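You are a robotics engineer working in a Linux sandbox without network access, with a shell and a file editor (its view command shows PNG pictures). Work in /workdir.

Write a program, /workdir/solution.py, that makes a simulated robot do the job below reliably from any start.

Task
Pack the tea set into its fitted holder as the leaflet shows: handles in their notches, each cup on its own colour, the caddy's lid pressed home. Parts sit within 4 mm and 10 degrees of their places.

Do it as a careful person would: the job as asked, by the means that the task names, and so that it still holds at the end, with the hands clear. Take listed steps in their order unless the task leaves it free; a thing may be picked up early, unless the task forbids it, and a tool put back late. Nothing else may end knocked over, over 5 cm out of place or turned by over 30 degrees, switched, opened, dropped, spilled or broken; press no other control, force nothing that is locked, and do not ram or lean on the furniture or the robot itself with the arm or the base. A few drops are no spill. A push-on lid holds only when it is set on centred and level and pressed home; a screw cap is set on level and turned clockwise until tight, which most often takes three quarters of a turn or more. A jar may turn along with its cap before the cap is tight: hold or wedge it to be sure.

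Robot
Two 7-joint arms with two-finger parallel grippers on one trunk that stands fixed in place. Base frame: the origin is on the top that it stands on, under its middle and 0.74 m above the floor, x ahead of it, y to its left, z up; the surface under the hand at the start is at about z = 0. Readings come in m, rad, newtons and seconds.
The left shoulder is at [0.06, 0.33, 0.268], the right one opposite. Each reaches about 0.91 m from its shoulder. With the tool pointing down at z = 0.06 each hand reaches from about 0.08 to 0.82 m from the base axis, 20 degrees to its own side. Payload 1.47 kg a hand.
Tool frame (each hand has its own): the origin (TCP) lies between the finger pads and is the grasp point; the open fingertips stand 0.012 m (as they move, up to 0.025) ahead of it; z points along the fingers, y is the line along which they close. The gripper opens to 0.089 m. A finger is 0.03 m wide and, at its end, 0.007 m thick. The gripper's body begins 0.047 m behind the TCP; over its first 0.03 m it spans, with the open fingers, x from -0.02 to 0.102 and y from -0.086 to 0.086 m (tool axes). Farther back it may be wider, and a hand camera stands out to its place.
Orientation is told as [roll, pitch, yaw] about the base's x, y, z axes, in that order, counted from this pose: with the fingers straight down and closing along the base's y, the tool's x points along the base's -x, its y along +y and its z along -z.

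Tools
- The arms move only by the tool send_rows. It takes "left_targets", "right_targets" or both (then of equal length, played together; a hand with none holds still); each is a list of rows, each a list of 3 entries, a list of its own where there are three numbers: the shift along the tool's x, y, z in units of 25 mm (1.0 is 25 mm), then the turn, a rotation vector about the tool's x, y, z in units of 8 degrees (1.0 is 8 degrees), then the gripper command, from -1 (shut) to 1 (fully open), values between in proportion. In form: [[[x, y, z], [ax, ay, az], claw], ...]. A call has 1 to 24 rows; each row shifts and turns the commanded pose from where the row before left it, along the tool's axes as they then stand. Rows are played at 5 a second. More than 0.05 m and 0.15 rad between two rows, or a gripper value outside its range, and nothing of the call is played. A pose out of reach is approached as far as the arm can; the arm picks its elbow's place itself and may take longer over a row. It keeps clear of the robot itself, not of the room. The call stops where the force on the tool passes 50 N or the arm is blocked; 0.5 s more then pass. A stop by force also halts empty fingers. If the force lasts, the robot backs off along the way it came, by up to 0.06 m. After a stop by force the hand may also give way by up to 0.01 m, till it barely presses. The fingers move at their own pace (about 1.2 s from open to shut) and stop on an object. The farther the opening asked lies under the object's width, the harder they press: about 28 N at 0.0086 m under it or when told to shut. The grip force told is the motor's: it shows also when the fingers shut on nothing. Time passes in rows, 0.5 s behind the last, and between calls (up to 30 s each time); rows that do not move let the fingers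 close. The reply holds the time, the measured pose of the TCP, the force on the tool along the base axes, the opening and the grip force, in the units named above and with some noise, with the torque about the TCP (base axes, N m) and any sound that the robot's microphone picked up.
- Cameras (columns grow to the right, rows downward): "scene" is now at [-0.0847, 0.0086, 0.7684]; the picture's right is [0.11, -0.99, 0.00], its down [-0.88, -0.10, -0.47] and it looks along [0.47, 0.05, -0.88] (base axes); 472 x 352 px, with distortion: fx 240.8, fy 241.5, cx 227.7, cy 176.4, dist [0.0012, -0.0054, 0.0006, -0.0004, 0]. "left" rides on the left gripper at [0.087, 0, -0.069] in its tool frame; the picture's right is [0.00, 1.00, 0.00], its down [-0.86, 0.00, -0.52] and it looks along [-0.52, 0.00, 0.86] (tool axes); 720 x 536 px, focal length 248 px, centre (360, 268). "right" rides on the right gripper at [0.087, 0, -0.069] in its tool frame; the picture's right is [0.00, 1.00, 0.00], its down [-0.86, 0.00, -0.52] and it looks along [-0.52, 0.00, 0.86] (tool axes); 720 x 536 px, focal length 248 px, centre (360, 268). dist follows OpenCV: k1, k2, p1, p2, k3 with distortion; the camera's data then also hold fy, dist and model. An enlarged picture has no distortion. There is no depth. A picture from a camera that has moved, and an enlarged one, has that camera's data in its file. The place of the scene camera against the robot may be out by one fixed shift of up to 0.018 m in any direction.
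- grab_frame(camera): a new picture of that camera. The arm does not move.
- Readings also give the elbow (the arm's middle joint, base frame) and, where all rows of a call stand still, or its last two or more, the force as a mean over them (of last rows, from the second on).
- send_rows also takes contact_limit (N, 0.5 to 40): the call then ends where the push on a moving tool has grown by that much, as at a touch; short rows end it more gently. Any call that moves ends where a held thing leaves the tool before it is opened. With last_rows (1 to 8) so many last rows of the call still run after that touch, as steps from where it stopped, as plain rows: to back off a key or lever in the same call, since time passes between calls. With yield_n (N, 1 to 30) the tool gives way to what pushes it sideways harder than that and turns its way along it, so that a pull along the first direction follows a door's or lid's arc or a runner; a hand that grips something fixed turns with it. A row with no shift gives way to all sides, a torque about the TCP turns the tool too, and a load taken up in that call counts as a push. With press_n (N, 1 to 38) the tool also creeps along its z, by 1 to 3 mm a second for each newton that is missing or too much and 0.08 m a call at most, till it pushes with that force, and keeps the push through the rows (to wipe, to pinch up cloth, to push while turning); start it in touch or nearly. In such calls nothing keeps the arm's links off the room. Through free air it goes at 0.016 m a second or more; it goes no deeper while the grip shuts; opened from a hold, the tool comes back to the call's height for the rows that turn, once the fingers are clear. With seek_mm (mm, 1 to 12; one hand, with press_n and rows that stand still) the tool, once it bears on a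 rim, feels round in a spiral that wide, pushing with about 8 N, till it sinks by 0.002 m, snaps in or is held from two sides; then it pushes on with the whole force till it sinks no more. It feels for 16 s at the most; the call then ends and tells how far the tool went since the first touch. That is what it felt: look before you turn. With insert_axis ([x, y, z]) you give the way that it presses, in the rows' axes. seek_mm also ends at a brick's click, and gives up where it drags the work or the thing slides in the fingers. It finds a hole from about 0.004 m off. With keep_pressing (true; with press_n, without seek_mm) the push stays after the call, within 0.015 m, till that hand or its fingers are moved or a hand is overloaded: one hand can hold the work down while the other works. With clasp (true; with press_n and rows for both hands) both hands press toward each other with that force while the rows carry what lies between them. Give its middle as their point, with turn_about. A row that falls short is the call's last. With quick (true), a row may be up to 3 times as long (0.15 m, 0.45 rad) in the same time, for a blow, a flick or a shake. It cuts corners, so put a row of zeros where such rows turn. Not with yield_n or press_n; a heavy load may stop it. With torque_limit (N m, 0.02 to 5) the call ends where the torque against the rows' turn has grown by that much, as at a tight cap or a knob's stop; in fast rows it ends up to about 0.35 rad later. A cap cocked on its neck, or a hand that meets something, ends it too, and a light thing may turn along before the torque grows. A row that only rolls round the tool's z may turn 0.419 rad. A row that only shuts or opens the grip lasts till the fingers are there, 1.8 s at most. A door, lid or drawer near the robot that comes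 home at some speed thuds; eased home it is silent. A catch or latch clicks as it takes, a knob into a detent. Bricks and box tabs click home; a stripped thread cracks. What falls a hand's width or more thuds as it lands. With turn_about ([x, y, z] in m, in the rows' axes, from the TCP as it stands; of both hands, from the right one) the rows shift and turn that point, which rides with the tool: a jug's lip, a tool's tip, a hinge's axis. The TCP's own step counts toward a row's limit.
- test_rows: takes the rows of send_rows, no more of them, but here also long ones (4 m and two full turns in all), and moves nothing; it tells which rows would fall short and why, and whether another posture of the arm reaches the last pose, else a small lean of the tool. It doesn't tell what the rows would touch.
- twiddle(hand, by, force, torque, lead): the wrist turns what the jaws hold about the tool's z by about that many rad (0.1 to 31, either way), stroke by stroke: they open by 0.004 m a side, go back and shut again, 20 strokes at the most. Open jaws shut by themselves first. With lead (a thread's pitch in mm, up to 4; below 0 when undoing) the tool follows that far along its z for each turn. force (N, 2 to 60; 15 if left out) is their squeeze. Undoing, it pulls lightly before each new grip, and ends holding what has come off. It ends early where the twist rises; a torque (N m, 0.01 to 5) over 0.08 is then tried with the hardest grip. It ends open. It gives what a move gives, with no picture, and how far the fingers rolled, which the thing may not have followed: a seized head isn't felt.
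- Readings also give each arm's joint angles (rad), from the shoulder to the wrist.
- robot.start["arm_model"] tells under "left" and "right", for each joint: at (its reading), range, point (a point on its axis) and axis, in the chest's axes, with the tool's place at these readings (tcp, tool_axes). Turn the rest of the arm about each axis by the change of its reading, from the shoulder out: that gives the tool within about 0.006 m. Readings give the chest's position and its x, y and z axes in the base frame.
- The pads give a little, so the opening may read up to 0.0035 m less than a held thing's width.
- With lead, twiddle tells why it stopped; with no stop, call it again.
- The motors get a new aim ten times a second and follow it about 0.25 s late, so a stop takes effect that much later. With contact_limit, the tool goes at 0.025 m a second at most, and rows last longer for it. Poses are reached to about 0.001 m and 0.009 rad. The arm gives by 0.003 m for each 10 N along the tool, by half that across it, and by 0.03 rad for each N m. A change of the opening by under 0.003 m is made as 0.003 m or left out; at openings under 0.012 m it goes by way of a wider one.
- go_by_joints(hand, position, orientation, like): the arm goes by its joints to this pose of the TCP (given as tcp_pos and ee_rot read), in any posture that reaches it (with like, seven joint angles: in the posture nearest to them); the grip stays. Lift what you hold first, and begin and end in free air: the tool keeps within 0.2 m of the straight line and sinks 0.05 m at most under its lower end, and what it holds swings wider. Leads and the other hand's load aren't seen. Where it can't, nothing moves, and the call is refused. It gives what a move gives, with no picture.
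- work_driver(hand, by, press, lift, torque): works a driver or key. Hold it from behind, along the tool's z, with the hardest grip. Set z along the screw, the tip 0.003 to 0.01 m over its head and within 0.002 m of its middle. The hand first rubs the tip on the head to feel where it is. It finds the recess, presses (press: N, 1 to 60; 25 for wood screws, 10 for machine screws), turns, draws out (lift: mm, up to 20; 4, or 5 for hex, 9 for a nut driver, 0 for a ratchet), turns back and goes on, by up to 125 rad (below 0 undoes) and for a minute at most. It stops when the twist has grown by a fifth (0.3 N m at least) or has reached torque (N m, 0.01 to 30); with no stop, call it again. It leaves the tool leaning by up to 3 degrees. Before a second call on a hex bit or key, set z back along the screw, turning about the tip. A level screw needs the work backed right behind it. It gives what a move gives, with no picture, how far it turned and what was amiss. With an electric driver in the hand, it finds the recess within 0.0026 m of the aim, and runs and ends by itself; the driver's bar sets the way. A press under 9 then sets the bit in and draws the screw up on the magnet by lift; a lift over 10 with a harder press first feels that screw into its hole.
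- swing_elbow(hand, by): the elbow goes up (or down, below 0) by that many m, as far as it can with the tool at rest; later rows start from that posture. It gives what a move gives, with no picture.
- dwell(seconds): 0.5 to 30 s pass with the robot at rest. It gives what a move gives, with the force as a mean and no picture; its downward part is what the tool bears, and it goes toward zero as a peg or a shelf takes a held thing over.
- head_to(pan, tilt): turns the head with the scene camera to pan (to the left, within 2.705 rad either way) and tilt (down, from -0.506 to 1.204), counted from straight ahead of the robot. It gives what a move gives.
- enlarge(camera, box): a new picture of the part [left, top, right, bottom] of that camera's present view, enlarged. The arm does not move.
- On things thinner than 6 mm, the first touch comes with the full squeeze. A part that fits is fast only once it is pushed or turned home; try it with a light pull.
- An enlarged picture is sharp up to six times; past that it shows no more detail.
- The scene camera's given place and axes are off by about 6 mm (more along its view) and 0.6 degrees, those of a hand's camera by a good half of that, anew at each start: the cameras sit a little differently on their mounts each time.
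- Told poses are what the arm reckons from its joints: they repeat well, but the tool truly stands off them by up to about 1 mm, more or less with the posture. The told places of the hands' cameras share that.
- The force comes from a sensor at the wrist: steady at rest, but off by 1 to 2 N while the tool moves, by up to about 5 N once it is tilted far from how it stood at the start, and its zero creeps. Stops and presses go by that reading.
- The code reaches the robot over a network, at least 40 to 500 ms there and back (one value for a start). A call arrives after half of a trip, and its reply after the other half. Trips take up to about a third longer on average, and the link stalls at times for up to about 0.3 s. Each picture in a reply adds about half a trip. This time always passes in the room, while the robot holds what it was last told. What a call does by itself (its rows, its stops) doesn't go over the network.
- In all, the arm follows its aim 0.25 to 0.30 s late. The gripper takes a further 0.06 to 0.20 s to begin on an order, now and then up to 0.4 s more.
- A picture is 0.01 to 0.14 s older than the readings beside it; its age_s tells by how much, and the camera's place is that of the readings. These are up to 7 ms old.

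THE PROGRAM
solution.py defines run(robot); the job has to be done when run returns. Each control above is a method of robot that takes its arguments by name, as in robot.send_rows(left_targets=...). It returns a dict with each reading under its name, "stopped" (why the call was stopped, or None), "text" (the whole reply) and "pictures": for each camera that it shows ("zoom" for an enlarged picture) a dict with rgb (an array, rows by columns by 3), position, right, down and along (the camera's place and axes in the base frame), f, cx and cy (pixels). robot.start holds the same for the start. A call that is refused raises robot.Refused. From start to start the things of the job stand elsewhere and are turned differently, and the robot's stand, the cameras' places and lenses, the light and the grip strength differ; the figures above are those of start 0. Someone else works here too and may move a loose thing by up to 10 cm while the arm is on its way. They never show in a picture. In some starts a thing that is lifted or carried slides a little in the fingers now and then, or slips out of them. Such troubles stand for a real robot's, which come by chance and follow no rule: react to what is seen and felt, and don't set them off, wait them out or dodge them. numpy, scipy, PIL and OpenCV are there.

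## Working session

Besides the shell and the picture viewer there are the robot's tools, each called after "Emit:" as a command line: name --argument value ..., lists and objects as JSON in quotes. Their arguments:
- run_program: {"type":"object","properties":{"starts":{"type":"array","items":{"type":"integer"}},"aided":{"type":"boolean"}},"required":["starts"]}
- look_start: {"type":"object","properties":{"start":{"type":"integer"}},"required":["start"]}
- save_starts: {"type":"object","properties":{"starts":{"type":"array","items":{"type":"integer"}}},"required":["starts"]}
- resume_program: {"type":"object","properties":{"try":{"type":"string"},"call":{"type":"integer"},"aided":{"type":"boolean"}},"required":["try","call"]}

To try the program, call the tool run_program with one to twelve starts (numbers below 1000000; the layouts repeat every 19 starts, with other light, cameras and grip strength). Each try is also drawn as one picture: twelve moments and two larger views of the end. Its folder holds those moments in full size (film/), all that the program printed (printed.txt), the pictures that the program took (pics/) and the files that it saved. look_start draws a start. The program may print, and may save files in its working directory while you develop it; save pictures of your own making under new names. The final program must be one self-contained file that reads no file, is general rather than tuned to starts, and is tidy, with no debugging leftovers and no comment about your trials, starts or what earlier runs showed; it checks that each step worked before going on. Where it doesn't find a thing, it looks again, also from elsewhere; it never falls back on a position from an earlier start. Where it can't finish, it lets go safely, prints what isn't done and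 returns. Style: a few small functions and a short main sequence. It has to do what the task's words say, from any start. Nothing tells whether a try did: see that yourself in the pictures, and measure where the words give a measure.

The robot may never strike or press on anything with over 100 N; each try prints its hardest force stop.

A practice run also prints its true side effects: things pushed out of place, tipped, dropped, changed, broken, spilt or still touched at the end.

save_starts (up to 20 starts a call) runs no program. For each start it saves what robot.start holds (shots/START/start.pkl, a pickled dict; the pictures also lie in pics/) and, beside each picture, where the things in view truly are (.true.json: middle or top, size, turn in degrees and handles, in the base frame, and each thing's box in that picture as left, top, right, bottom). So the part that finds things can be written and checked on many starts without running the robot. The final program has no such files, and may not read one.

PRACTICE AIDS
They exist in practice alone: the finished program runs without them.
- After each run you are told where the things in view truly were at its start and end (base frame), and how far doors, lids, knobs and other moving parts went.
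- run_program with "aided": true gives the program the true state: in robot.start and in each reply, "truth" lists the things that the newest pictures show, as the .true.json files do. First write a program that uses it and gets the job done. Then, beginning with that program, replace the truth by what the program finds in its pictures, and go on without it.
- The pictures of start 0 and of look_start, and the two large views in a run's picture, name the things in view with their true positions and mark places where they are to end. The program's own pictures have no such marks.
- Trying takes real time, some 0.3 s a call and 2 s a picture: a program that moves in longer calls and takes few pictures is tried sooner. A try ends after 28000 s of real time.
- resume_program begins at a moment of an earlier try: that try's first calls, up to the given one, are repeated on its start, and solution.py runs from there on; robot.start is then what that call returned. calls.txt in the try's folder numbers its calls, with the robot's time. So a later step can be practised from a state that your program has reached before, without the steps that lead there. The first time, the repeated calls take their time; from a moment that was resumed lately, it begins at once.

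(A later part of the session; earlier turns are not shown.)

```bash
cd /workdir && cat build.sh && wc -l src/*.py && cat src/1_geometry.py src/2_shapes.py
```

```text
#!/bin/bash
cd /workdir
cat src/[1-5]_*.py src/9_dev.py > solution.py
cat src/[1-5]_*.py | grep -v '#D$' > dev/final.py
cp dev/final.py dev/core.py
python -c "import ast;ast.parse(open('solution.py').read());ast.parse(open('dev/final.py').read())" && wc -l dev/final.py
   70 src/1_geometry.py
  144 src/2_shapes.py
  310 src/3_vision.py
  161 src/4_hand.py
  421 src/5_job.py
   26 src/9_dev.py
 1132 total
"""Pack the tea set into its fitted holder.

The hand cameras find the things by matching their outlines to the edges in the pictures. Each part is then
gripped where fingers and arm have room, measured again in the hand and lowered into its seat, in the leaflet's
order. Lengths are in metres, except in the tables of shapes, which are in millimetres.
"""
from contextlib import suppress
from copy import copy
from dataclasses import dataclass, replace
from functools import cached_property
from itertools import cycle

import cv2
import numpy as np
from numpy.linalg import inv, norm
from scipy.ndimage import maximum_filter1d
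from scipy.optimize import linear_sum_assignment
from scipy.spatial import ConvexHull
from scipy.spatial.transform import Rotation

MM, DEG = 0.001, np.pi / 180
TABLE_TOP, BOARD_TOP, HOLDER_TOP = 0, 6 * MM, 34 * MM
TOPPLED = 30 * DEG


# ---------------------------------------------------------------- poses

def frame(position=(0, 0, 0), roll=0, pitch=0, yaw=0):
    pose = np.eye(4)
    pose[:3, :3] = Rotation.from_euler('xyz', [roll, pitch, yaw]).as_matrix()
    pose[:3, 3] = position
    return pose


def apply(pose, points):
    return points @ pose[:3, :3].T + pose[:3, 3]


def raised(pose, height):
    return frame((0, 0, height)) @ pose


def nudged(pose, step, pivot=(0, 0, 0)):
    """The pose shifted by step[:3] and turned by the rotation vector step[3:] about a point of its own."""
    moved = np.eye(4)
    moved[:3, :3] = Rotation.from_rotvec(step[3:]).as_matrix() @ pose[:3, :3]
    moved[:3, 3] = apply(pose, pivot) + step[:3] - moved[:3, :3] @ pivot
    return moved


def turn_of(pose):
    return Rotation.from_matrix(pose[:3, :3]).as_rotvec()


def tilt_of(pose):
    return np.arccos(np.clip(pose[2, 2], -1, 1))


def apart(a, b):
    return norm(a[:3, 3] - b[:3, 3])


def unit(vectors):
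    return vectors / norm(vectors, axis=-1, keepdims=True)


def circle(count):
    return np.arange(count) * 2 * np.pi / count


# ---------------------------------------------------------------- shapes

def ring(radius, z, x=0, y=0, count=48):
    return np.c_[x + radius * np.cos(circle(count)), y + radius * np.sin(circle(count)), np.full(count, z)] * MM


def lathe(*profile):
    return np.vstack([ring(radius, z) for radius, z in profile])


def polygon(corners, z):
    return np.array([(x, y, z) for x, y in corners]) * MM


def rectangle(x0, x1, y0, y1, z):
    return polygon([(x0, y0), (x1, y0), (x1, y1), (x0, y1)], z)


def block(x0, x1, y0, y1, z0, z1):
    return np.vstack([rectangle(x0, x1, y0, y1, z0), rectangle(x0, x1, y0, y1, z1)])


def tube(*knots):
    ball = np.vstack([ring(np.cos(b), np.sin(b), count=12) for b in np.linspace(-1.3, 1.3, 7)])
    balls = [ball * radius + np.array([x, 0, z]) * MM for x, z, radius in knots]
    return [np.vstack(pair) for pair in zip(balls, balls[1:])]


@dataclass(eq=False)
class Shape:
    """Convex solids and rims, with the origin in the middle of the foot and any handle toward +x."""
    solids: list
    rims: list
    round_to: float = np.inf    # the radius within which it looks the same however it is turned

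    @property
    def keyed(self):
        return self.round_to < np.inf

    def beyond_round(self, pose, points):
        return norm(apply(inv(pose), points)[:, :2], axis=1) > self.round_to * MM

    def lowest(self, pose):
        return apply(pose, np.vstack(self.solids))[:, 2].min()

    @cached_property
    def faces(self):
        return [np.unique(ConvexHull(solid).equations.round(6), axis=0) for solid in self.solids]

    @cached_property
    def surface(self):
        points = []
        for solid in self.solids:
            for a, b, c in solid[ConvexHull(solid).simplices]:
                count = int(max(norm(b - a), norm(c - b), norm(a - c)) / (4 * MM)) + 1
                u, v = np.array(np.triu_indices(count + 1))[..., None] / count
                points.append(u * a + (v - u) * b + (1 - v) * c)
        points = np.vstack(points)
        return points[np.unique(np.round(points / (3 * MM)), axis=0, return_index=True)[1]]


POT_WELL, PITCHER_WELL, CADDY_WELL = (47.9, 81.4), (47.9, -22), (47.9, -103)
CUP_WELLS = [(-26, y) for y in (96, 32, -32, -96)]
HOLDER = Shape([block(-95, 95, -140, 140, -28, 0)],
               [rectangle(-95, 95, -140, 140, 0), rectangle(-83, -64, -66.9, 66.9, 0), ring(29.7, 0, *POT_WELL),
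                ring(27.9, 0, *PITCHER_WELL), ring(22.8, 0, *CADDY_WELL), *(ring(20.5, 0, *well) for well in CUP_WELLS)], 0)
LEAFLET = Shape([apply(frame(pitch=-62 * DEG), block(0, 298, -210, 210, 0, 2))], [], 0)
TEAPOT = Shape([lathe((23.6, 0), (27.4, 4), (28.4, 12), (28.6, 24), (28.4, 36), (25.9, 46), (24, 51)),
                *tube((-30, 24.2, 5.5), (-38.8, 31, 5.3), (-44.3, 43, 4.2)),
                *tube(*[(x, z, 3.36) for x, z in [(27, 40.5), (41.2, 42.3), (46.4, 38.9), (48.2, 33), (48.2, 20),
                                                  (45.7, 13), (40, 10.1), (27, 9.4)]])],
               [ring(20, 51.6)], 30)
PITCHER = Shape([lathe((21.2, 0), (25.2, 5), (26.2, 25), (26.1, 58)),
                 np.vstack([block(24, 43.5, -3.3, 3.3, 13, 41), block(24, 38, -3.3, 3.3, 7.5, 46.2)]),
                 np.array([(-24, 8.8, 58), (-24, -8.8, 58), (-34.1, 0, 58), (-25, 0, 42)]) * MM],
                [ring(26.1, 58), ring(23, 58), polygon([(-24.5, 8.4), (-34.1, 0), (-24.5, -8.4)], 58)], 27)
INFUSER = Shape([lathe((24.1, 31.6), (24.1, 34.9)), lathe((16.4, 0), (18.3, 31))], [ring(24.1, 34.9), ring(16.7, 34.5)])
SIEVE = Shape([lathe((27.7, 13.7), (27.7, 16.7)), lathe((18, 0), (20, 13))], [ring(27.7, 16.7), ring(19.2, 16.4)])
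POT_LID = Shape([lathe((23, 7.2), (23, 9.3)), lathe((6.8, 14), (7.8, 24.9), (5.1, 28)), lathe((14, 0), (15, 7.2))],
                [ring(23, 9.3), ring(7.8, 24.9), ring(5.1, 28)])
CADDY = Shape([lathe((20.7, 0), (20.7, 56))], [ring(20.7, 56), ring(19.9, 56)])
CADDY_LID = Shape([lathe((23.8, 0), (23.7, 14), (23.1, 15.2))], [ring(23.7, 14), ring(23.1, 15.2)])
CUP = Shape([lathe((14.1, 0), (17.6, 3.8), (20.5, 35.8))], [ring(20.5, 35.8), ring(17.7, 35.8)])
TONG_ARMS = [[(-65, 0), (-65, 3.8 * s), (65, 7.9 * s), (65, 6.1 * s), (-40.6, 0)] for s in (1, -1)]
TONGS = Shape([np.vstack([polygon(arm, 0), polygon(arm, 14.4)]) for arm in TONG_ARMS],
              [polygon(arm, 14.4) for arm in TONG_ARMS], 0)

# Tints: the logarithms of red, green and blue, less their mean and less the board's tint.
CLAY = ((0.25, -0.12, -0.13), (0.1, -0.12, 0.02))
RED_AND_TEA = ((0.66, -0.33, -0.33), (0.45, -0.31, -0.14), (-0.19, 0.04, 0.14))
STEEL, WHITE = ((-0.2, -0.04, 0.24),), ((-0.19, -0.02, 0.21),)
GOLD, BAMBOO = ((0.23, 0.19, -0.42),), ((0.05, 0.04, -0.09),)
CUP_TINTS = {'white': WHITE, 'green': ((-0.36, 0.13, 0.23),), 'blue': ((-0.42, -0.1, 0.52), (-0.8, -0.09, 0.89)),
             'yellow': ((0.21, 0.16, -0.38), (0.5, 0.38, -0.88))}


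@dataclass
class Hold:
    """Where the jaws take a part."""
    width: float            # between the finger pads
    height: float           # of the grip over the foot
    depth: float = 5        # of the fingertips past the grip
    spare: float = 13       # by which the jaws open wider on the way there


@dataclass(eq=False)
class Part:
    name: str
    shape: Shape
    tints: tuple
    usual: Hold
    sunk: float             # of the foot under the top of what it sits in
    gap: float = 0          # over the seat at release, where the fingertips would meet the seat's rim
    well: tuple = (0, 0)    # the seat's place on the holder
    base: 'Part' = None     # the part that it sits in, if not the holder
    brim: Hold = None       # where to take it once it has toppled, if not at the usual place
    pose: np.ndarray = None
    packed: bool = False
    attempts: int = 0
    leans: tuple = ()       # of the grips that were tried on it

    @property
    def toppled(self):
        return tilt_of(self.pose) > TOPPLED

    @property
    def hold(self):
        return replace(self.brim or self.usual, depth=5, spare=24) if self.toppled else self.usual


def tea_set():
    """The parts, in the leaflet's order."""
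    teapot = Part('teapot', TEAPOT, CLAY, Hold(57, 30, 10), 14, well=POT_WELL)
    pitcher = Part('pitcher', PITCHER, WHITE, Hold(52.4, 42, 14), 14, well=PITCHER_WELL)
    infuser = Part('infuser', INFUSER, STEEL, Hold(48.2, 33.2, 4.5), 31.6, gap=3, base=teapot)
    sieve = Part('sieve', SIEVE, STEEL, Hold(55.4, 15.2, 4.5), 13.7, gap=2, base=pitcher)
    pot_lid = Part('teapot lid', POT_LID, CLAY, Hold(15.8, 24.5, 7), 7, base=infuser, brim=Hold(46, 8.3))
    caddy = Part('caddy', CADDY, RED_AND_TEA, Hold(41.4, 44, 14), 14, well=CADDY_WELL)
    caddy_lid = Part('caddy lid', CADDY_LID, GOLD, Hold(47.4, 11.5, 5), 9.5, base=caddy)
    cups = [Part(colour + ' cup', CUP, tints, Hold(40.6, 34, 12), 14) for colour, tints in CUP_TINTS.items()]
    tongs = Part('tongs', TONGS, BAMBOO, Hold(12.6, 12.5, 4.5), 5.5, well=(-73.5, 0))
    return [teapot, pitcher, infuser, sieve, pot_lid, caddy, caddy_lid, *cups, tongs]
```

```bash
cd /workdir && cat src/3_vision.py
```

```text
# ---------------------------------------------------------------- seeing

def camera_pose(picture):
    pose = frame(picture['position'])
    pose[:3, :3] = Rotation.from_matrix(np.c_[picture['right'], picture['down'], picture['along']]).as_matrix()
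    return pose


class View:
    """A hand camera's picture. Blinds are solids that hide what lies behind them."""

    def __init__(self, picture, hand, blinds=()):
        self.hand = hand
        self.told = camera_pose(picture)
        focal = picture['f']
        self.lens = np.array([[focal, 0, picture['cx'] - 0.5, 0], [0, focal, picture['cy'] - 0.5, 0], [0, 0, 1, 0]])
        rgb = np.asarray(picture['rgb'], np.float32) / 255
        logs = np.log(cv2.GaussianBlur(rgb, (0, 0), 1.5) + 0.02)
        self.image, self.tint = cv2.GaussianBlur(np.sqrt(rgb), (0, 0), 0.8), logs - logs.mean(2, keepdims=True)
        self.clear = np.pad(np.ones(np.array(rgb.shape[:2]) - 8, np.float32), 4)
        self.floor, self.grains, self.likenesses = -1, {}, {}
        self.hide(blinds)

    @property
    def camera(self):
        return self.told @ self.hand.mount

    def hide(self, blinds):
        for solid in blinds:
            if apply(inv(self.camera), solid)[:, 2].min() > 0.005:
                hull = cv2.convexHull(self.pixels(solid)).astype(np.int32)
                cv2.fillConvexPoly(self.clear, hull, 0)
                cv2.polylines(self.clear, [hull], True, 0, 5)

    def without(self, blinds=(), floor=-1):
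        """The same view with more hidden: what lies behind the blinds or lower than the floor."""
        view = copy(self)
        view.clear, view.floor, view.grains = self.clear.copy(), floor, {}
        view.hide(blinds)
        return view

    def pixels(self, points):
        flat = np.asarray(points, np.float32).reshape(-1, 1, 3)
        return cv2.perspectiveTransform(flat, self.lens @ inv(self.camera)).reshape(*points.shape[:-1], 2)

    def sample(self, layer, points):
        """The layer's values at a two-dimensional array of points; zero outside the picture."""
        return cv2.remap(layer, self.pixels(points), None, cv2.INTER_LINEAR)

    def sees(self, points):
        return (self.sample(self.clear, points[None])[0] > 0.99) & (points[:, 2] > self.floor)

    def grain(self, blur):
        """For each pixel: how clearly an edge runs there, as cosine and sine of twice its angle, and if it is seen."""
        if blur not in self.grains:
            dx, dy = (cv2.Sobel(self.image, cv2.CV_32F, *order) / 4 for order in ((1, 0), (0, 1)))
            xx, yy, xy = (dx * dx).sum(2), (dy * dy).sum(2), (dx * dy).sum(2)
            grain = cv2.GaussianBlur(np.dstack([yy - xx, -2 * xy]) / (xx + yy + 0.04 ** 2)[..., None], (0, 0), blur)
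            self.grains[blur] = np.dstack([grain, np.ones_like(xx)]) * self.clear[..., None]
        return self.grains[blur]

    def likeness(self, tints):
        """For each pixel, from 0 to 1: how much it looks like one of the tints."""
        if tints not in self.likenesses:
            near = [norm(self.tint - self.hand.board_tint - tint, axis=2) / (0.07 + 0.17 * norm(tint)) for tint in tints]
            self.likenesses = {tints: np.float32(1 / (1 + np.min(near, axis=0) ** 4))}
        return self.likenesses[tints]


def gather(views, layer_of, points):
    """The values of each view's layer at those of the points that it sees."""
    return np.concatenate([view.sample(layer_of(view), points[None])[0][view.sees(points)] for view in views])


def along(loop, step):
    """Evenly spaced points on a closed line, and its direction at them."""
    sides = np.roll(loop, -1, 0) - loop
    ends = np.r_[0, np.cumsum(norm(sides, axis=1))]
    places = np.arange(step / 2, ends[-1], step)
    side = np.searchsorted(ends, places) - 1
    directions = sides[side] / np.diff(ends)[side, None]
    return loop[side] + directions * (places - ends[side])[:, None], directions


def outline(shape, pose, view, step=2 * MM):
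    """Points and directions of the edges that the shape shows in the view: its rims and its silhouettes."""
    loops = [solid[cv2.convexHull(view.pixels(apply(pose, solid)), returnPoints=False)[:, 0]] for solid in shape.solids]
    points, directions = (np.vstack(column) for column in zip(*(along(loop, step) for loop in shape.rims + loops)))
    eye, shown = apply(inv(pose), view.camera[:3, 3]), np.ones(len(points), bool)
    for loop, faces in zip(loops, shape.faces):
        front = faces[faces[:, :3] @ eye + faces[:, 3] > 0]
        sides = np.cross(loop - eye, np.roll(loop, -1, 0) - eye)
        shown &= (points @ front[:, :3].T + front[:, 3] > -0.6 * MM).any(1) | ((points - eye) @ sides.T < 0).any(1)
    return apply(pose, points[shown]), directions[shown] @ pose[:3, :3].T


def support(view, points, directions, shifts, blur=1.2):
    """For each shift of an outline: how well its points lie on edges that run its way, and how many are seen."""
    run = view.pixels(points + MM * directions) - view.pixels(points)
    angle = 2 * np.arctan2(run[:, 1], run[:, 0])
    shifted = np.tile(np.float32(shifts), len(points)) + np.float32(points).ravel()
    grain = view.sample(view.grain(blur), shifted.reshape(len(shifts), -1, 3))
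    return grain[..., 0] @ np.cos(angle) + grain[..., 1] @ np.sin(angle), grain[..., 2].sum(1)


def evidence(shape, pose, views, keys_only=False):
    """The support for the outline, or for its handle and spout alone, and the number of points seen."""
    total = np.zeros(2)
    for view in views:
        points, directions = outline(shape, pose, view)
        seen = view.sees(points) & (shape.beyond_round(pose, points) if keys_only else True)
        if seen.any():
            total += np.ravel(support(view, points[seen], directions[seen], np.zeros((1, 3))))
    return total


def edge_offsets(shape, pose, view, reach):
    """The outline's visible points, their normals, how far along these an edge lies, and how sure that is."""
    points, directions = outline(shape, pose, view)
    seen = view.sees(points)
    points, directions = points[seen], directions[seen]
    normals = unit(np.cross(points - view.camera[:3, 3], directions))
    if not seen.any():
        return points, normals, np.zeros(0), np.zeros(0)
    step = apart(pose, view.camera) / view.lens[0, 0] / 2
    reach = max(reach, 2 * step)
    count = int(3 * reach / step) + 3
    places = np.arange(-count, count + 1) * step
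    across = points[:, None] + places[:, None] * normals[:, None]
    profile = sum(view.sample(view.image, across + shift * MM * directions[:, None]) for shift in (-0.6, 0, 0.6)) / 3
    slope = norm(profile[:, 2:] - profile[:, :-2], axis=2)
    before, here, after = slope[:, :-2], slope[:, 1:-1], slope[:, 2:]
    peak = (here > after) & (here >= before)
    offsets = places[2:-2] + peak * step * (after - before) / np.maximum(4 * here - 2 * after - 2 * before, 1e-9)
    weights = peak * here ** 2 / (here ** 2 + 0.025 ** 2) * np.exp(-0.5 * (offsets / reach) ** 2)
    total = weights.sum(1)
    return points, normals, (weights * offsets).sum(1) / (total + 1e-9), total / (total + 0.15)


def least_step(rows, trust, gone):
    """The step that best meets the rows of slopes, offsets and weights, where trust holds back what has gone so far."""
    slopes, offsets, weights = map(np.concatenate, zip(*rows))
    return np.linalg.solve(slopes.T @ (slopes * weights[:, None]) + np.diag(trust), slopes.T @ (weights * offsets) - trust * gone)


# How much a fit trusts the pose that it starts from: in x, y, z, and in the turns about them.
FREE = np.array([0.1, 0.1, 0.1, 1e-4, 1e-4, 1e-4])
STANDING = np.array([0.1, 0.1, 100, 1e-4, 1e-4, 1e-4])
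HELD = np.array([5, 5, 5, 1e-3, 1e-3, 1e-3])
UPRIGHT = np.array([0.1, 0.1, 0.1, 1e9, 1e9, 1e-4])
LEVEL = np.array([0.1, 0.1, 1e9, 1e9, 1e9, 1e-4])
MOUNT = np.array([0.3, 0.3, 0.3, 0.1, 0.1, 0.1])
REACHES = np.array([4, 4, 3, 2.5, 2, 1.5, 1.5, 1, 1, 0.7, 0.5, 0.4, 0.4]) * MM
WIDELY, NEARBY, CLOSELY = REACHES, REACHES[3:], REACHES[7:]


def fit(shape, pose, views, trust=FREE, reaches=NEARBY):
    """Draw the pose onto the edges in the views. Gives the pose and the share of its outline that lies on edges."""
    gone = np.zeros(6)
    for reach in reaches:
        rows = []
        for view in views:
            points, normals, offsets, weights = edge_offsets(shape, pose, view, reach)
            levers, axis = np.cross(points - pose[:3, 3], normals), pose[:3, 2]
            levers -= np.outer(levers @ axis * ~shape.beyond_round(pose, points), axis)
            rows.append((np.c_[normals, levers], offsets, weights))
        step = least_step(rows, trust, gone)
        pose, gone = nudged(pose, step), gone + step
    hits, seen = evidence(shape, pose, views)
    return pose, hits / (seen + 10)


def by_score(found):
    return found[1]


def tea_on_top(pose, views):
    """The caddy's outline is the same both ways up, so its ends are told apart by colour: the bottom is red."""
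    def red_on_top(trial):
        top = apply(trial, ring(10, 56))
        facing = [view for view in views if unit(view.camera[:3, 3] - top[0]) @ trial[:3, 2] > 0.2]
        return gather(facing, lambda view: view.tint - view.hand.board_tint, top).sum(0) @ (1, -1, 0) if facing else 0

    return min(pose, pose @ frame((0, 0, 56 * MM), roll=np.pi), key=red_on_top)


def match(part, guesses, views, trust):
    """Fit a part from each guess, with a liking for the first. Gives the best pose and a score for outline, colour and uprightness."""
    fits = [fit(part.shape, guess, views, trust, reaches) for guess in guesses for reaches in (NEARBY, CLOSELY)]
    pose, score = fits[np.argmax([score + 0.06 * (k < 2) for k, (_, score) in enumerate(fits)])]
    if part.shape is CADDY:
        pose = tea_on_top(pose, views)
    likeness = gather(views, lambda view: view.likeness(part.tints), apply(pose, part.shape.surface))
    return pose, score * min(1, 0.2 + 1.5 * likeness.sum() / (len(likeness) + 1)) * (1 - tilt_of(pose) / 30)


def settled(shape, pose):
    """The pose set down on the table, the board or the holder, if it is that near one of them."""
    drop = min(np.subtract((TABLE_TOP, BOARD_TOP, HOLDER_TOP), shape.lowest(pose)), key=abs)
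    return raised(pose, drop) if abs(drop) < 4 * MM else pose


def match_resting(part, pose, views):
    """Match a part that rests on something near the pose, upright by preference."""
    top = (0, 0, part.usual.height * MM)
    tips = [np.cross(pose[:3, 2], (0, 0, 1))] * int(tilt_of(pose) < 20 * DEG) + [np.zeros(3)]
    pose, _ = match(part, [settled(part.shape, nudged(pose, np.r_[0, 0, 0, tip], top)) for tip in tips], views, STANDING)
    pose = settled(part.shape, pose)
    level = part.shape.lowest(pose)
    other_level = [raised(pose, TABLE_TOP + BOARD_TOP - 2 * level)] if level < 2 * BOARD_TOP else []
    return match(part, [pose, *other_level], views, STANDING)


def match_held(part, pose, view, tool):
    """Match a part that was gripped in the pose, and may have slid, swung or turned between the fingers since."""
    middle = part.shape.surface.mean(0)
    swings = [frame(-apply(pose, middle)) @ nudged(pose, np.r_[0, 0, 0, angle * tool[:3, 1]], middle)
              for angle in np.arange(-88, 89, 8) * DEG]
    spots = apply(pose, middle) + grid(-0.024, 0.025, -0.01, 0.035, 0, 2 * MM)[:, [0, 2, 1]] @ tool[:3, :3].T
    slid = [raised(pose, -slide * MM) for slide in (3, 6, 9, 15)]
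    pose, _ = match(part, [pose, *slid, *search(part.shape, [view], spots, swings, 2, 1)], [view], HELD)
    pose, sight = turned(part.shape, pose, [view]), unit(apply(pose, middle) - view.camera[:3, 3])
    return match(part, [frame(sight * farther * MM) @ pose for farther in (0, -6, 6)], [view], HELD)


def search(shape, views, spots, turns, count, coarse):
    """Try the shape in every turn at every spot. Gives the best poses that differ in place or tilt, best first."""
    hits, seen = tally = np.zeros((2, len(turns), len(spots)))
    tiles = np.unique(np.round(spots[:, :2] / 0.16), axis=0, return_inverse=True)[1].ravel()
    for tile in (np.flatnonzero(tiles == number) for number in range(tiles.max() + 1)):
        middle = spots[tile].mean(0)
        for view in (view for view in views if shape is LEAFLET or view.sees(spots[tile]).any()):
            for k, turn in enumerate(turns):
                lines = outline(shape, frame(middle) @ turn, view, 7 * MM * coarse)
                tally[:, k, tile] += support(view, *lines, spots[tile] - middle, 1.2 * coarse)
    score, axes, poses = hits / (seen + 0.1 * seen.max() + 1), np.array(turns)[:, :3, 2], []
    while len(poses) < count and score.max() > -1:
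        k, best = np.unravel_index(score.argmax(), score.shape)
        poses.append(frame(spots[best]) @ turns[k])
        score[np.ix_(axes @ axes[k] > 0.6, norm(spots - spots[best], axis=1) < 15 * MM)] = -1
    return poses


def grid(x0, x1, y0, y1, z, step):
    x, y = np.meshgrid(np.arange(x0, x1, step), np.arange(y0, y1, step))
    return np.c_[x.ravel(), y.ravel(), np.full(x.size, z)]


def spins(count):
    return [frame(yaw=angle) for angle in circle(count)]


def lyings(shape, fallen):
    """Ways in which the shape may lie on the origin: about upright, or anyhow if it may have fallen."""
    if shape is TONGS:
        turns = [spin @ frame(pitch=tilt * DEG) for tilt in ((-20, -10, 10, 20) if fallen else (0,)) for spin in spins(90)]
    else:
        turns = [spin @ frame(pitch=tilt) @ spin.T for tilt in np.arange(0, 181 if fallen else 25, 12) * DEG
                 for spin in spins(int(26 * np.sin(tilt)) + 1)]
    points = [apply(turn, shape.surface) for turn in turns]
    return [frame(-np.r_[p[:, :2].mean(0), p[:, 2].min()]) @ turn for turn, p in zip(turns, points)]


def promising(part, views, spots, count=2500):
    """The spots at which the views show the part's colour, with edges round about."""
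    middles = np.array_split(spots + (0, 0, part.shape.surface[:, 2].mean()), len(spots) // 30000 + 1)
    total = np.zeros((len(spots), 2))
    for view in views:
        edges = cv2.GaussianBlur(norm(view.grain(1.2)[..., :2], axis=2), (0, 0), 14)
        layer = np.dstack([edges * cv2.GaussianBlur(view.likeness(part.tints), (0, 0), 5) * view.clear, view.clear])
        total += np.vstack([view.sample(layer, points[None])[0] for points in middles])
    return spots[np.argsort(-total[:, 0] / (total[:, 1] + 0.3))[:count]]


def turned(shape, pose, views):
    """The pose turned about its own axis so that handle and spout, if there are any, lie best on edges."""
    return max((pose @ spin for spin in spins(90 if shape in (TEAPOT, PITCHER) else 1)), key=lambda trial: evidence(shape, trial, views, True) @ (1, -0.1))


def sightings(part, views, spots):
    """Poses in which the part may be at the spots, each with its score. A part that lies has to be seen more clearly."""
    shape, spots = part.shape, promising(part, views, spots)
    body = Shape(shape.solids[:1], shape.rims) if shape in (TEAPOT, PITCHER) else shape
    poses = [fit(body, pose, views)[0] for fallen in {False, part.attempts > 1}
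             for pose in search(body, views, spots, lyings(body, fallen), 8 if fallen else 4, 1.5 if shape is TONGS else 1)]
    found = [match_resting(part, turned(shape, pose, views), views) for pose in poses]
    return [(pose, score * (0.8 if tilt_of(pose) > TOPPLED else 1)) for pose, score in found]


def find_rigid(shape, views, spots, turns, trust):
    """The best pose of a large thing, and its score."""
    return max((fit(shape, pose, views, trust, WIDELY) for pose in search(shape, views, spots, turns, 3, 2.5)), key=by_score)


def calibrate(hand, holder, views):
    """Fit the holder's pose and the small error of the camera's mount to views of one hand. Gives the holder's pose."""
    error = np.r_[hand.mount[:3, 3], turn_of(hand.mount)]
    for reach in np.repeat(NEARBY, 2):
        rows = []
        for view in views:
            points, normals, offsets, weights = edge_offsets(HOLDER, holder, view, reach)
            axes, eye = view.camera[:3, :3], view.camera[:3, 3]
            rows.append((np.c_[normals, np.cross(points - holder[:3, 3], normals),
                               -normals @ axes, -np.cross(points - eye, normals) @ axes], offsets, weights))
        step = least_step(rows, np.r_[LEVEL, MOUNT], np.r_[np.zeros(6), error])
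        holder, error = nudged(holder, step[:6]), error + step[6:]
        hand.mount = nudged(np.eye(4), error)
    return holder
```

```bash
cd /workdir && cat src/4_hand.py src/9_dev.py
```

```text
# ---------------------------------------------------------------- moving

DOWN = np.diag([-1.0, 1.0, -1.0, 1.0])
WIDE, TOUCH = 89.4 * MM, 5
MARGIN = 22 * MM        # kept from all things on the way, which leaves room for a held part to slide
FAR_BOX, NEAR_BOX = [130, 0, 590, 342], [150, 140, 570, 453]


class Setback(Exception):
    """A step didn't go as it should."""


def fingertip(width):
    """How far the fingertips stand ahead of the tool's origin at this opening."""
    return np.sqrt(0.055 ** 2 - (width / 2 - 0.0089) ** 2) - 0.03


def fingers(width):
    half, tip = width / 2 / MM, fingertip(width) / MM
    return [block(-15, 15, side * half, side * (half + thick), tip - back, tip - front) for side in (1, -1)
            for front, back, thick in ((0, 10, 8), (10, 37, 14), (37, 55, 28), (55, 95, 50))]


def gripper(width):
    return fingers(width) + [block(-25, 25, -52, 52, -90, -45), block(-22, 102, -18, 18, -110, -55),
                             block(-50, 50, -55, 55, -260, -90)]


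def clearance(boxes, tool, cloud):
    """For each box in the tool's frame: its distance from the cloud's points and from the board's top."""
    local = apply(inv(tool), cloud)
    local = local[(np.abs(local - (0.01, 0, -0.09)) < (0.13, 0.12, 0.22)).all(1)]
    outside = (np.maximum(np.maximum(box.min(0) - local, local - box.max(0)), 0) for box in boxes)
    return np.minimum([np.sqrt(np.einsum('ij,ij->i', out, out).min(initial=1)) for out in outside],
                      apply(tool, np.array(boxes))[..., 2].min(1) - BOARD_TOP)


def backed(tool, distance):
    """The tool drawn back as nearly upward as it can be while a thing stays between its jaws."""
    return frame(distance * unit((0, 0, 1) - tool[2, 1] * tool[:3, 1])) @ tool


class Hand:
    def __init__(self, robot, side):
        self.robot, self.side = robot, side
        self.base = np.array(robot.start['arm_model'][side]['point'][0][:2])
        self.sign = np.sign(self.base[1])
        self.rest = frame((0.32, 0.48 * self.sign, 0.33), yaw=np.pi) @ DOWN
        self.mount, self.board_tint = np.eye(4), None
        self.opening, self.heard = WIDE, ''
        self.gripped = self.held = None     # a part's pose in the tool's frame: as gripped, and as last seen
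        self.note(robot.start)
        self.tool_from_camera = inv(camera_pose(robot.start['pictures'][side])) @ self.pose

    def note(self, reply):
        self.pose = frame(reply[self.side + '_tcp_pos'], *reply[self.side + '_ee_rot']) @ DOWN
        self.width = reply[self.side + '_grip_width']
        self.wound = abs(reply[self.side + '_joint angles'][2]) > 0.5
        self.heard += ''.join(line for line in reply['text'].splitlines() if line.startswith('heard'))
        return reply

    @property
    def holds(self):
        return self.opening == 0 and self.width > 4 * MM

    def polar(self, pose):
        """A tool pose as radius and bearing from the arm's base, height, roll, pitch, and the wrist's twist."""
        x, y = pose[:2, 3] - self.base
        roll, pitch, yaw = Rotation.from_matrix((pose @ DOWN)[:3, :3]).as_euler('xyz')
        bearing = np.arctan2(y, x)
        return np.array([np.hypot(x, y), bearing, pose[2, 3], roll, pitch, (yaw - bearing) % (2 * np.pi) - np.pi])

    def unpolar(self, radius, bearing, z, roll, pitch, twist):
        x, y = self.base + radius * np.array([np.cos(bearing), np.sin(bearing)])
        return frame((x, y, z), roll, pitch, twist + bearing + np.pi) @ DOWN

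    def way(self, start, goal, step, turn=0.14):
        """Poses from start to goal that go round the arm's base and keep the wrist within its range."""
        a, b = self.polar(start), self.polar(goal)
        radius, bearing, z, roll, pitch, twist = b - a
        count = max(norm([radius, bearing * max(a[0], b[0]), z]) / step, (np.hypot(roll, pitch) + abs(twist + bearing)) / turn)
        return [self.unpolar(*point) for point in np.linspace(a, b, int(count) + 2)[1:]]

    def targets(self, path):
        steps = [inv(a) @ b for a, b in zip([self.pose] + path, path)]
        claw = float(np.clip(2 * self.opening / WIDE - 1, -1, 1))
        return {self.side + '_targets': [[(step[:3, 3] / 0.025).tolist(), (turn_of(step) / (8 * DEG)).tolist(), claw]
                                         for step in steps]}

    def reaches(self, *goals):
        path = [self.pose]
        for goal in goals:
            path += self.way(path[-1], goal, 0.15, 0.8)
        return 'every row is in reach' in self.robot.test_rows(**self.targets(path[1:][:24]))['text']

    def play(self, path, **options):
        """Send the poses as rows. Gives the reason if a call was stopped."""
        rows = self.targets(path)[self.side + '_targets']
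        for first in range(0, len(rows), 24):
            reply = self.note(self.robot.send_rows(**{self.side + '_targets': rows[first:first + 24]}, **options))
            log('   rows', self.side, len(rows), options, mm(self.pose), 'off', mm(inv(path[:first + 24][-1]) @ self.pose), 'w %.1f' % (self.width / MM), np.round(reply[self.side + '_contact_force'], 1), reply['stopped'], reply['time_s'], extra(reply))  #D
            if reply['stopped']:
                return reply['stopped']
        return None

    def move(self, *goals, step=20 * MM):
        """Go through the goals, and make up for what is missing at the last."""
        for _ in range(3):
            path = [self.pose]
            for goal in goals:
                path += self.way(path[-1], goal, step)
            stopped = self.play(path[1:] + path[-1:])
            if stopped:
                raise Setback(stopped)
            if apart(self.pose, goals[-1]) < 3 * MM:
                return
            goals = goals[-1:]
        raise Setback('the arm fell short')

    def rise(self, height):
        self.play(self.way(self.pose, raised(self.pose, height), 10 * MM))

    def withdraw(self, height):
        """Go up to the height, and straighten the tool on the way."""
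        radius, bearing, z, _, _, twist = self.polar(self.pose)
        self.play(self.way(self.pose, self.unpolar(radius, bearing, max(z, height), 0, 0, twist), 30 * MM))

    def feel(self, goal):
        """Go slowly to the goal, or till something is touched. Gives the distance that is left."""
        self.play(self.way(self.pose, goal, 4 * MM), contact_limit=TOUCH)
        return apart(self.pose, goal)

    def travel(self, goal, cloud, load=None):
        """Go to the goal, over the things on the way, but no higher than that takes."""
        boxes = gripper(max(self.opening, self.width)) + ([] if load is None else [load])
        step = 30 * MM if load is None else 20 * MM
        path = [self.pose] + self.way(self.pose, goal, step)
        lifts = [next((lift for lift in np.arange(0, 0.2, 5 * MM) if clearance(boxes, raised(pose, lift), cloud).min() > MARGIN), 0.2)
                 for pose in path]
        self.move(*map(raised, path, maximum_filter1d(lifts, 3)), goal, step=step * 1.2)

    def grip(self, opening):
        self.opening = opening
        self.play([self.pose] * 2)

    def look(self, box):
        picture = self.robot.enlarge(camera=self.side, box=box)['pictures']['zoom']
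        self.pose = camera_pose(picture) @ self.tool_from_camera
        return keep(View(picture, self, [apply(self.pose, finger) for finger in fingers(self.width)]), picture)  #D
        return View(picture, self, [apply(self.pose, finger) for finger in fingers(self.width)])

    def unwind(self):
        """Go to rest by the joints, in the posture that leaves them all room to turn. That is safe only high up."""
        self.withdraw(self.rest[2, 3])
        if self.pose[2, 3] > 0.22:
            with suppress(self.robot.Refused):
                self.note(self.robot.go_by_joints(hand=self.side, position=self.rest[:3, 3].tolist(),
                                                  orientation=[0, 0, np.pi], like=[-0.5, -0.5, 0, 2.2, 0, 1.4, -0.5]))
        log('   unwound', self.side, mm(self.pose), self.wound)  #D




import pickle, time, re
_LOG = open('log.txt', 'w'); _VIEWS = []; _TRUTH = {}
def log(*a): print(*a, file=_LOG, flush=True)
def mm(T): return '[%.1f %.1f %.1f | %.1f %.1f %.1f]' % (*(T[:3, 3] / MM), *(Rotation.from_matrix((T @ DOWN if T[2, 2] < 0 else T)[:3, :3]).as_euler('xyz') / DEG))
def extra(reply):
    return ' '.join(l for l in reply['text'].split('\n') if not re.match(r'(time_s|left|right|chest|head|truth)', l))[:300]
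def keep(view, picture):
    h = view.hand; log('   pic', Spy.n, h.side)
    _VIEWS.append(dict(n=Spy.n, side=h.side, pose=h.pose, width=h.width, mount=h.mount, pic={k: v for k, v in picture.items() if k != 'rgb'}, truth=Spy.truth))
    pickle.dump(_VIEWS, open('views.pkl', 'wb'))
    return view
class Spy:
    n = 0; truth = None
    def __init__(s, robot): s.r = robot; s.start = robot.start; s.Refused = robot.Refused
    def __getattr__(s, name):
        def call(**k):
            Spy.n += 1
            r = getattr(s.r, name)(**k)
            if name == 'enlarge': Spy.truth = r.get('truth')
            return r
        return call
def finish(job):
    pickle.dump({h.side: (h.mount, h.board_tint) for h in job.hands}, open('hands.pkl', 'wb'))
    import resource; log('cpu', time.process_time(), 'peak MB', resource.getrusage(0).ru_maxrss // 1024)
```

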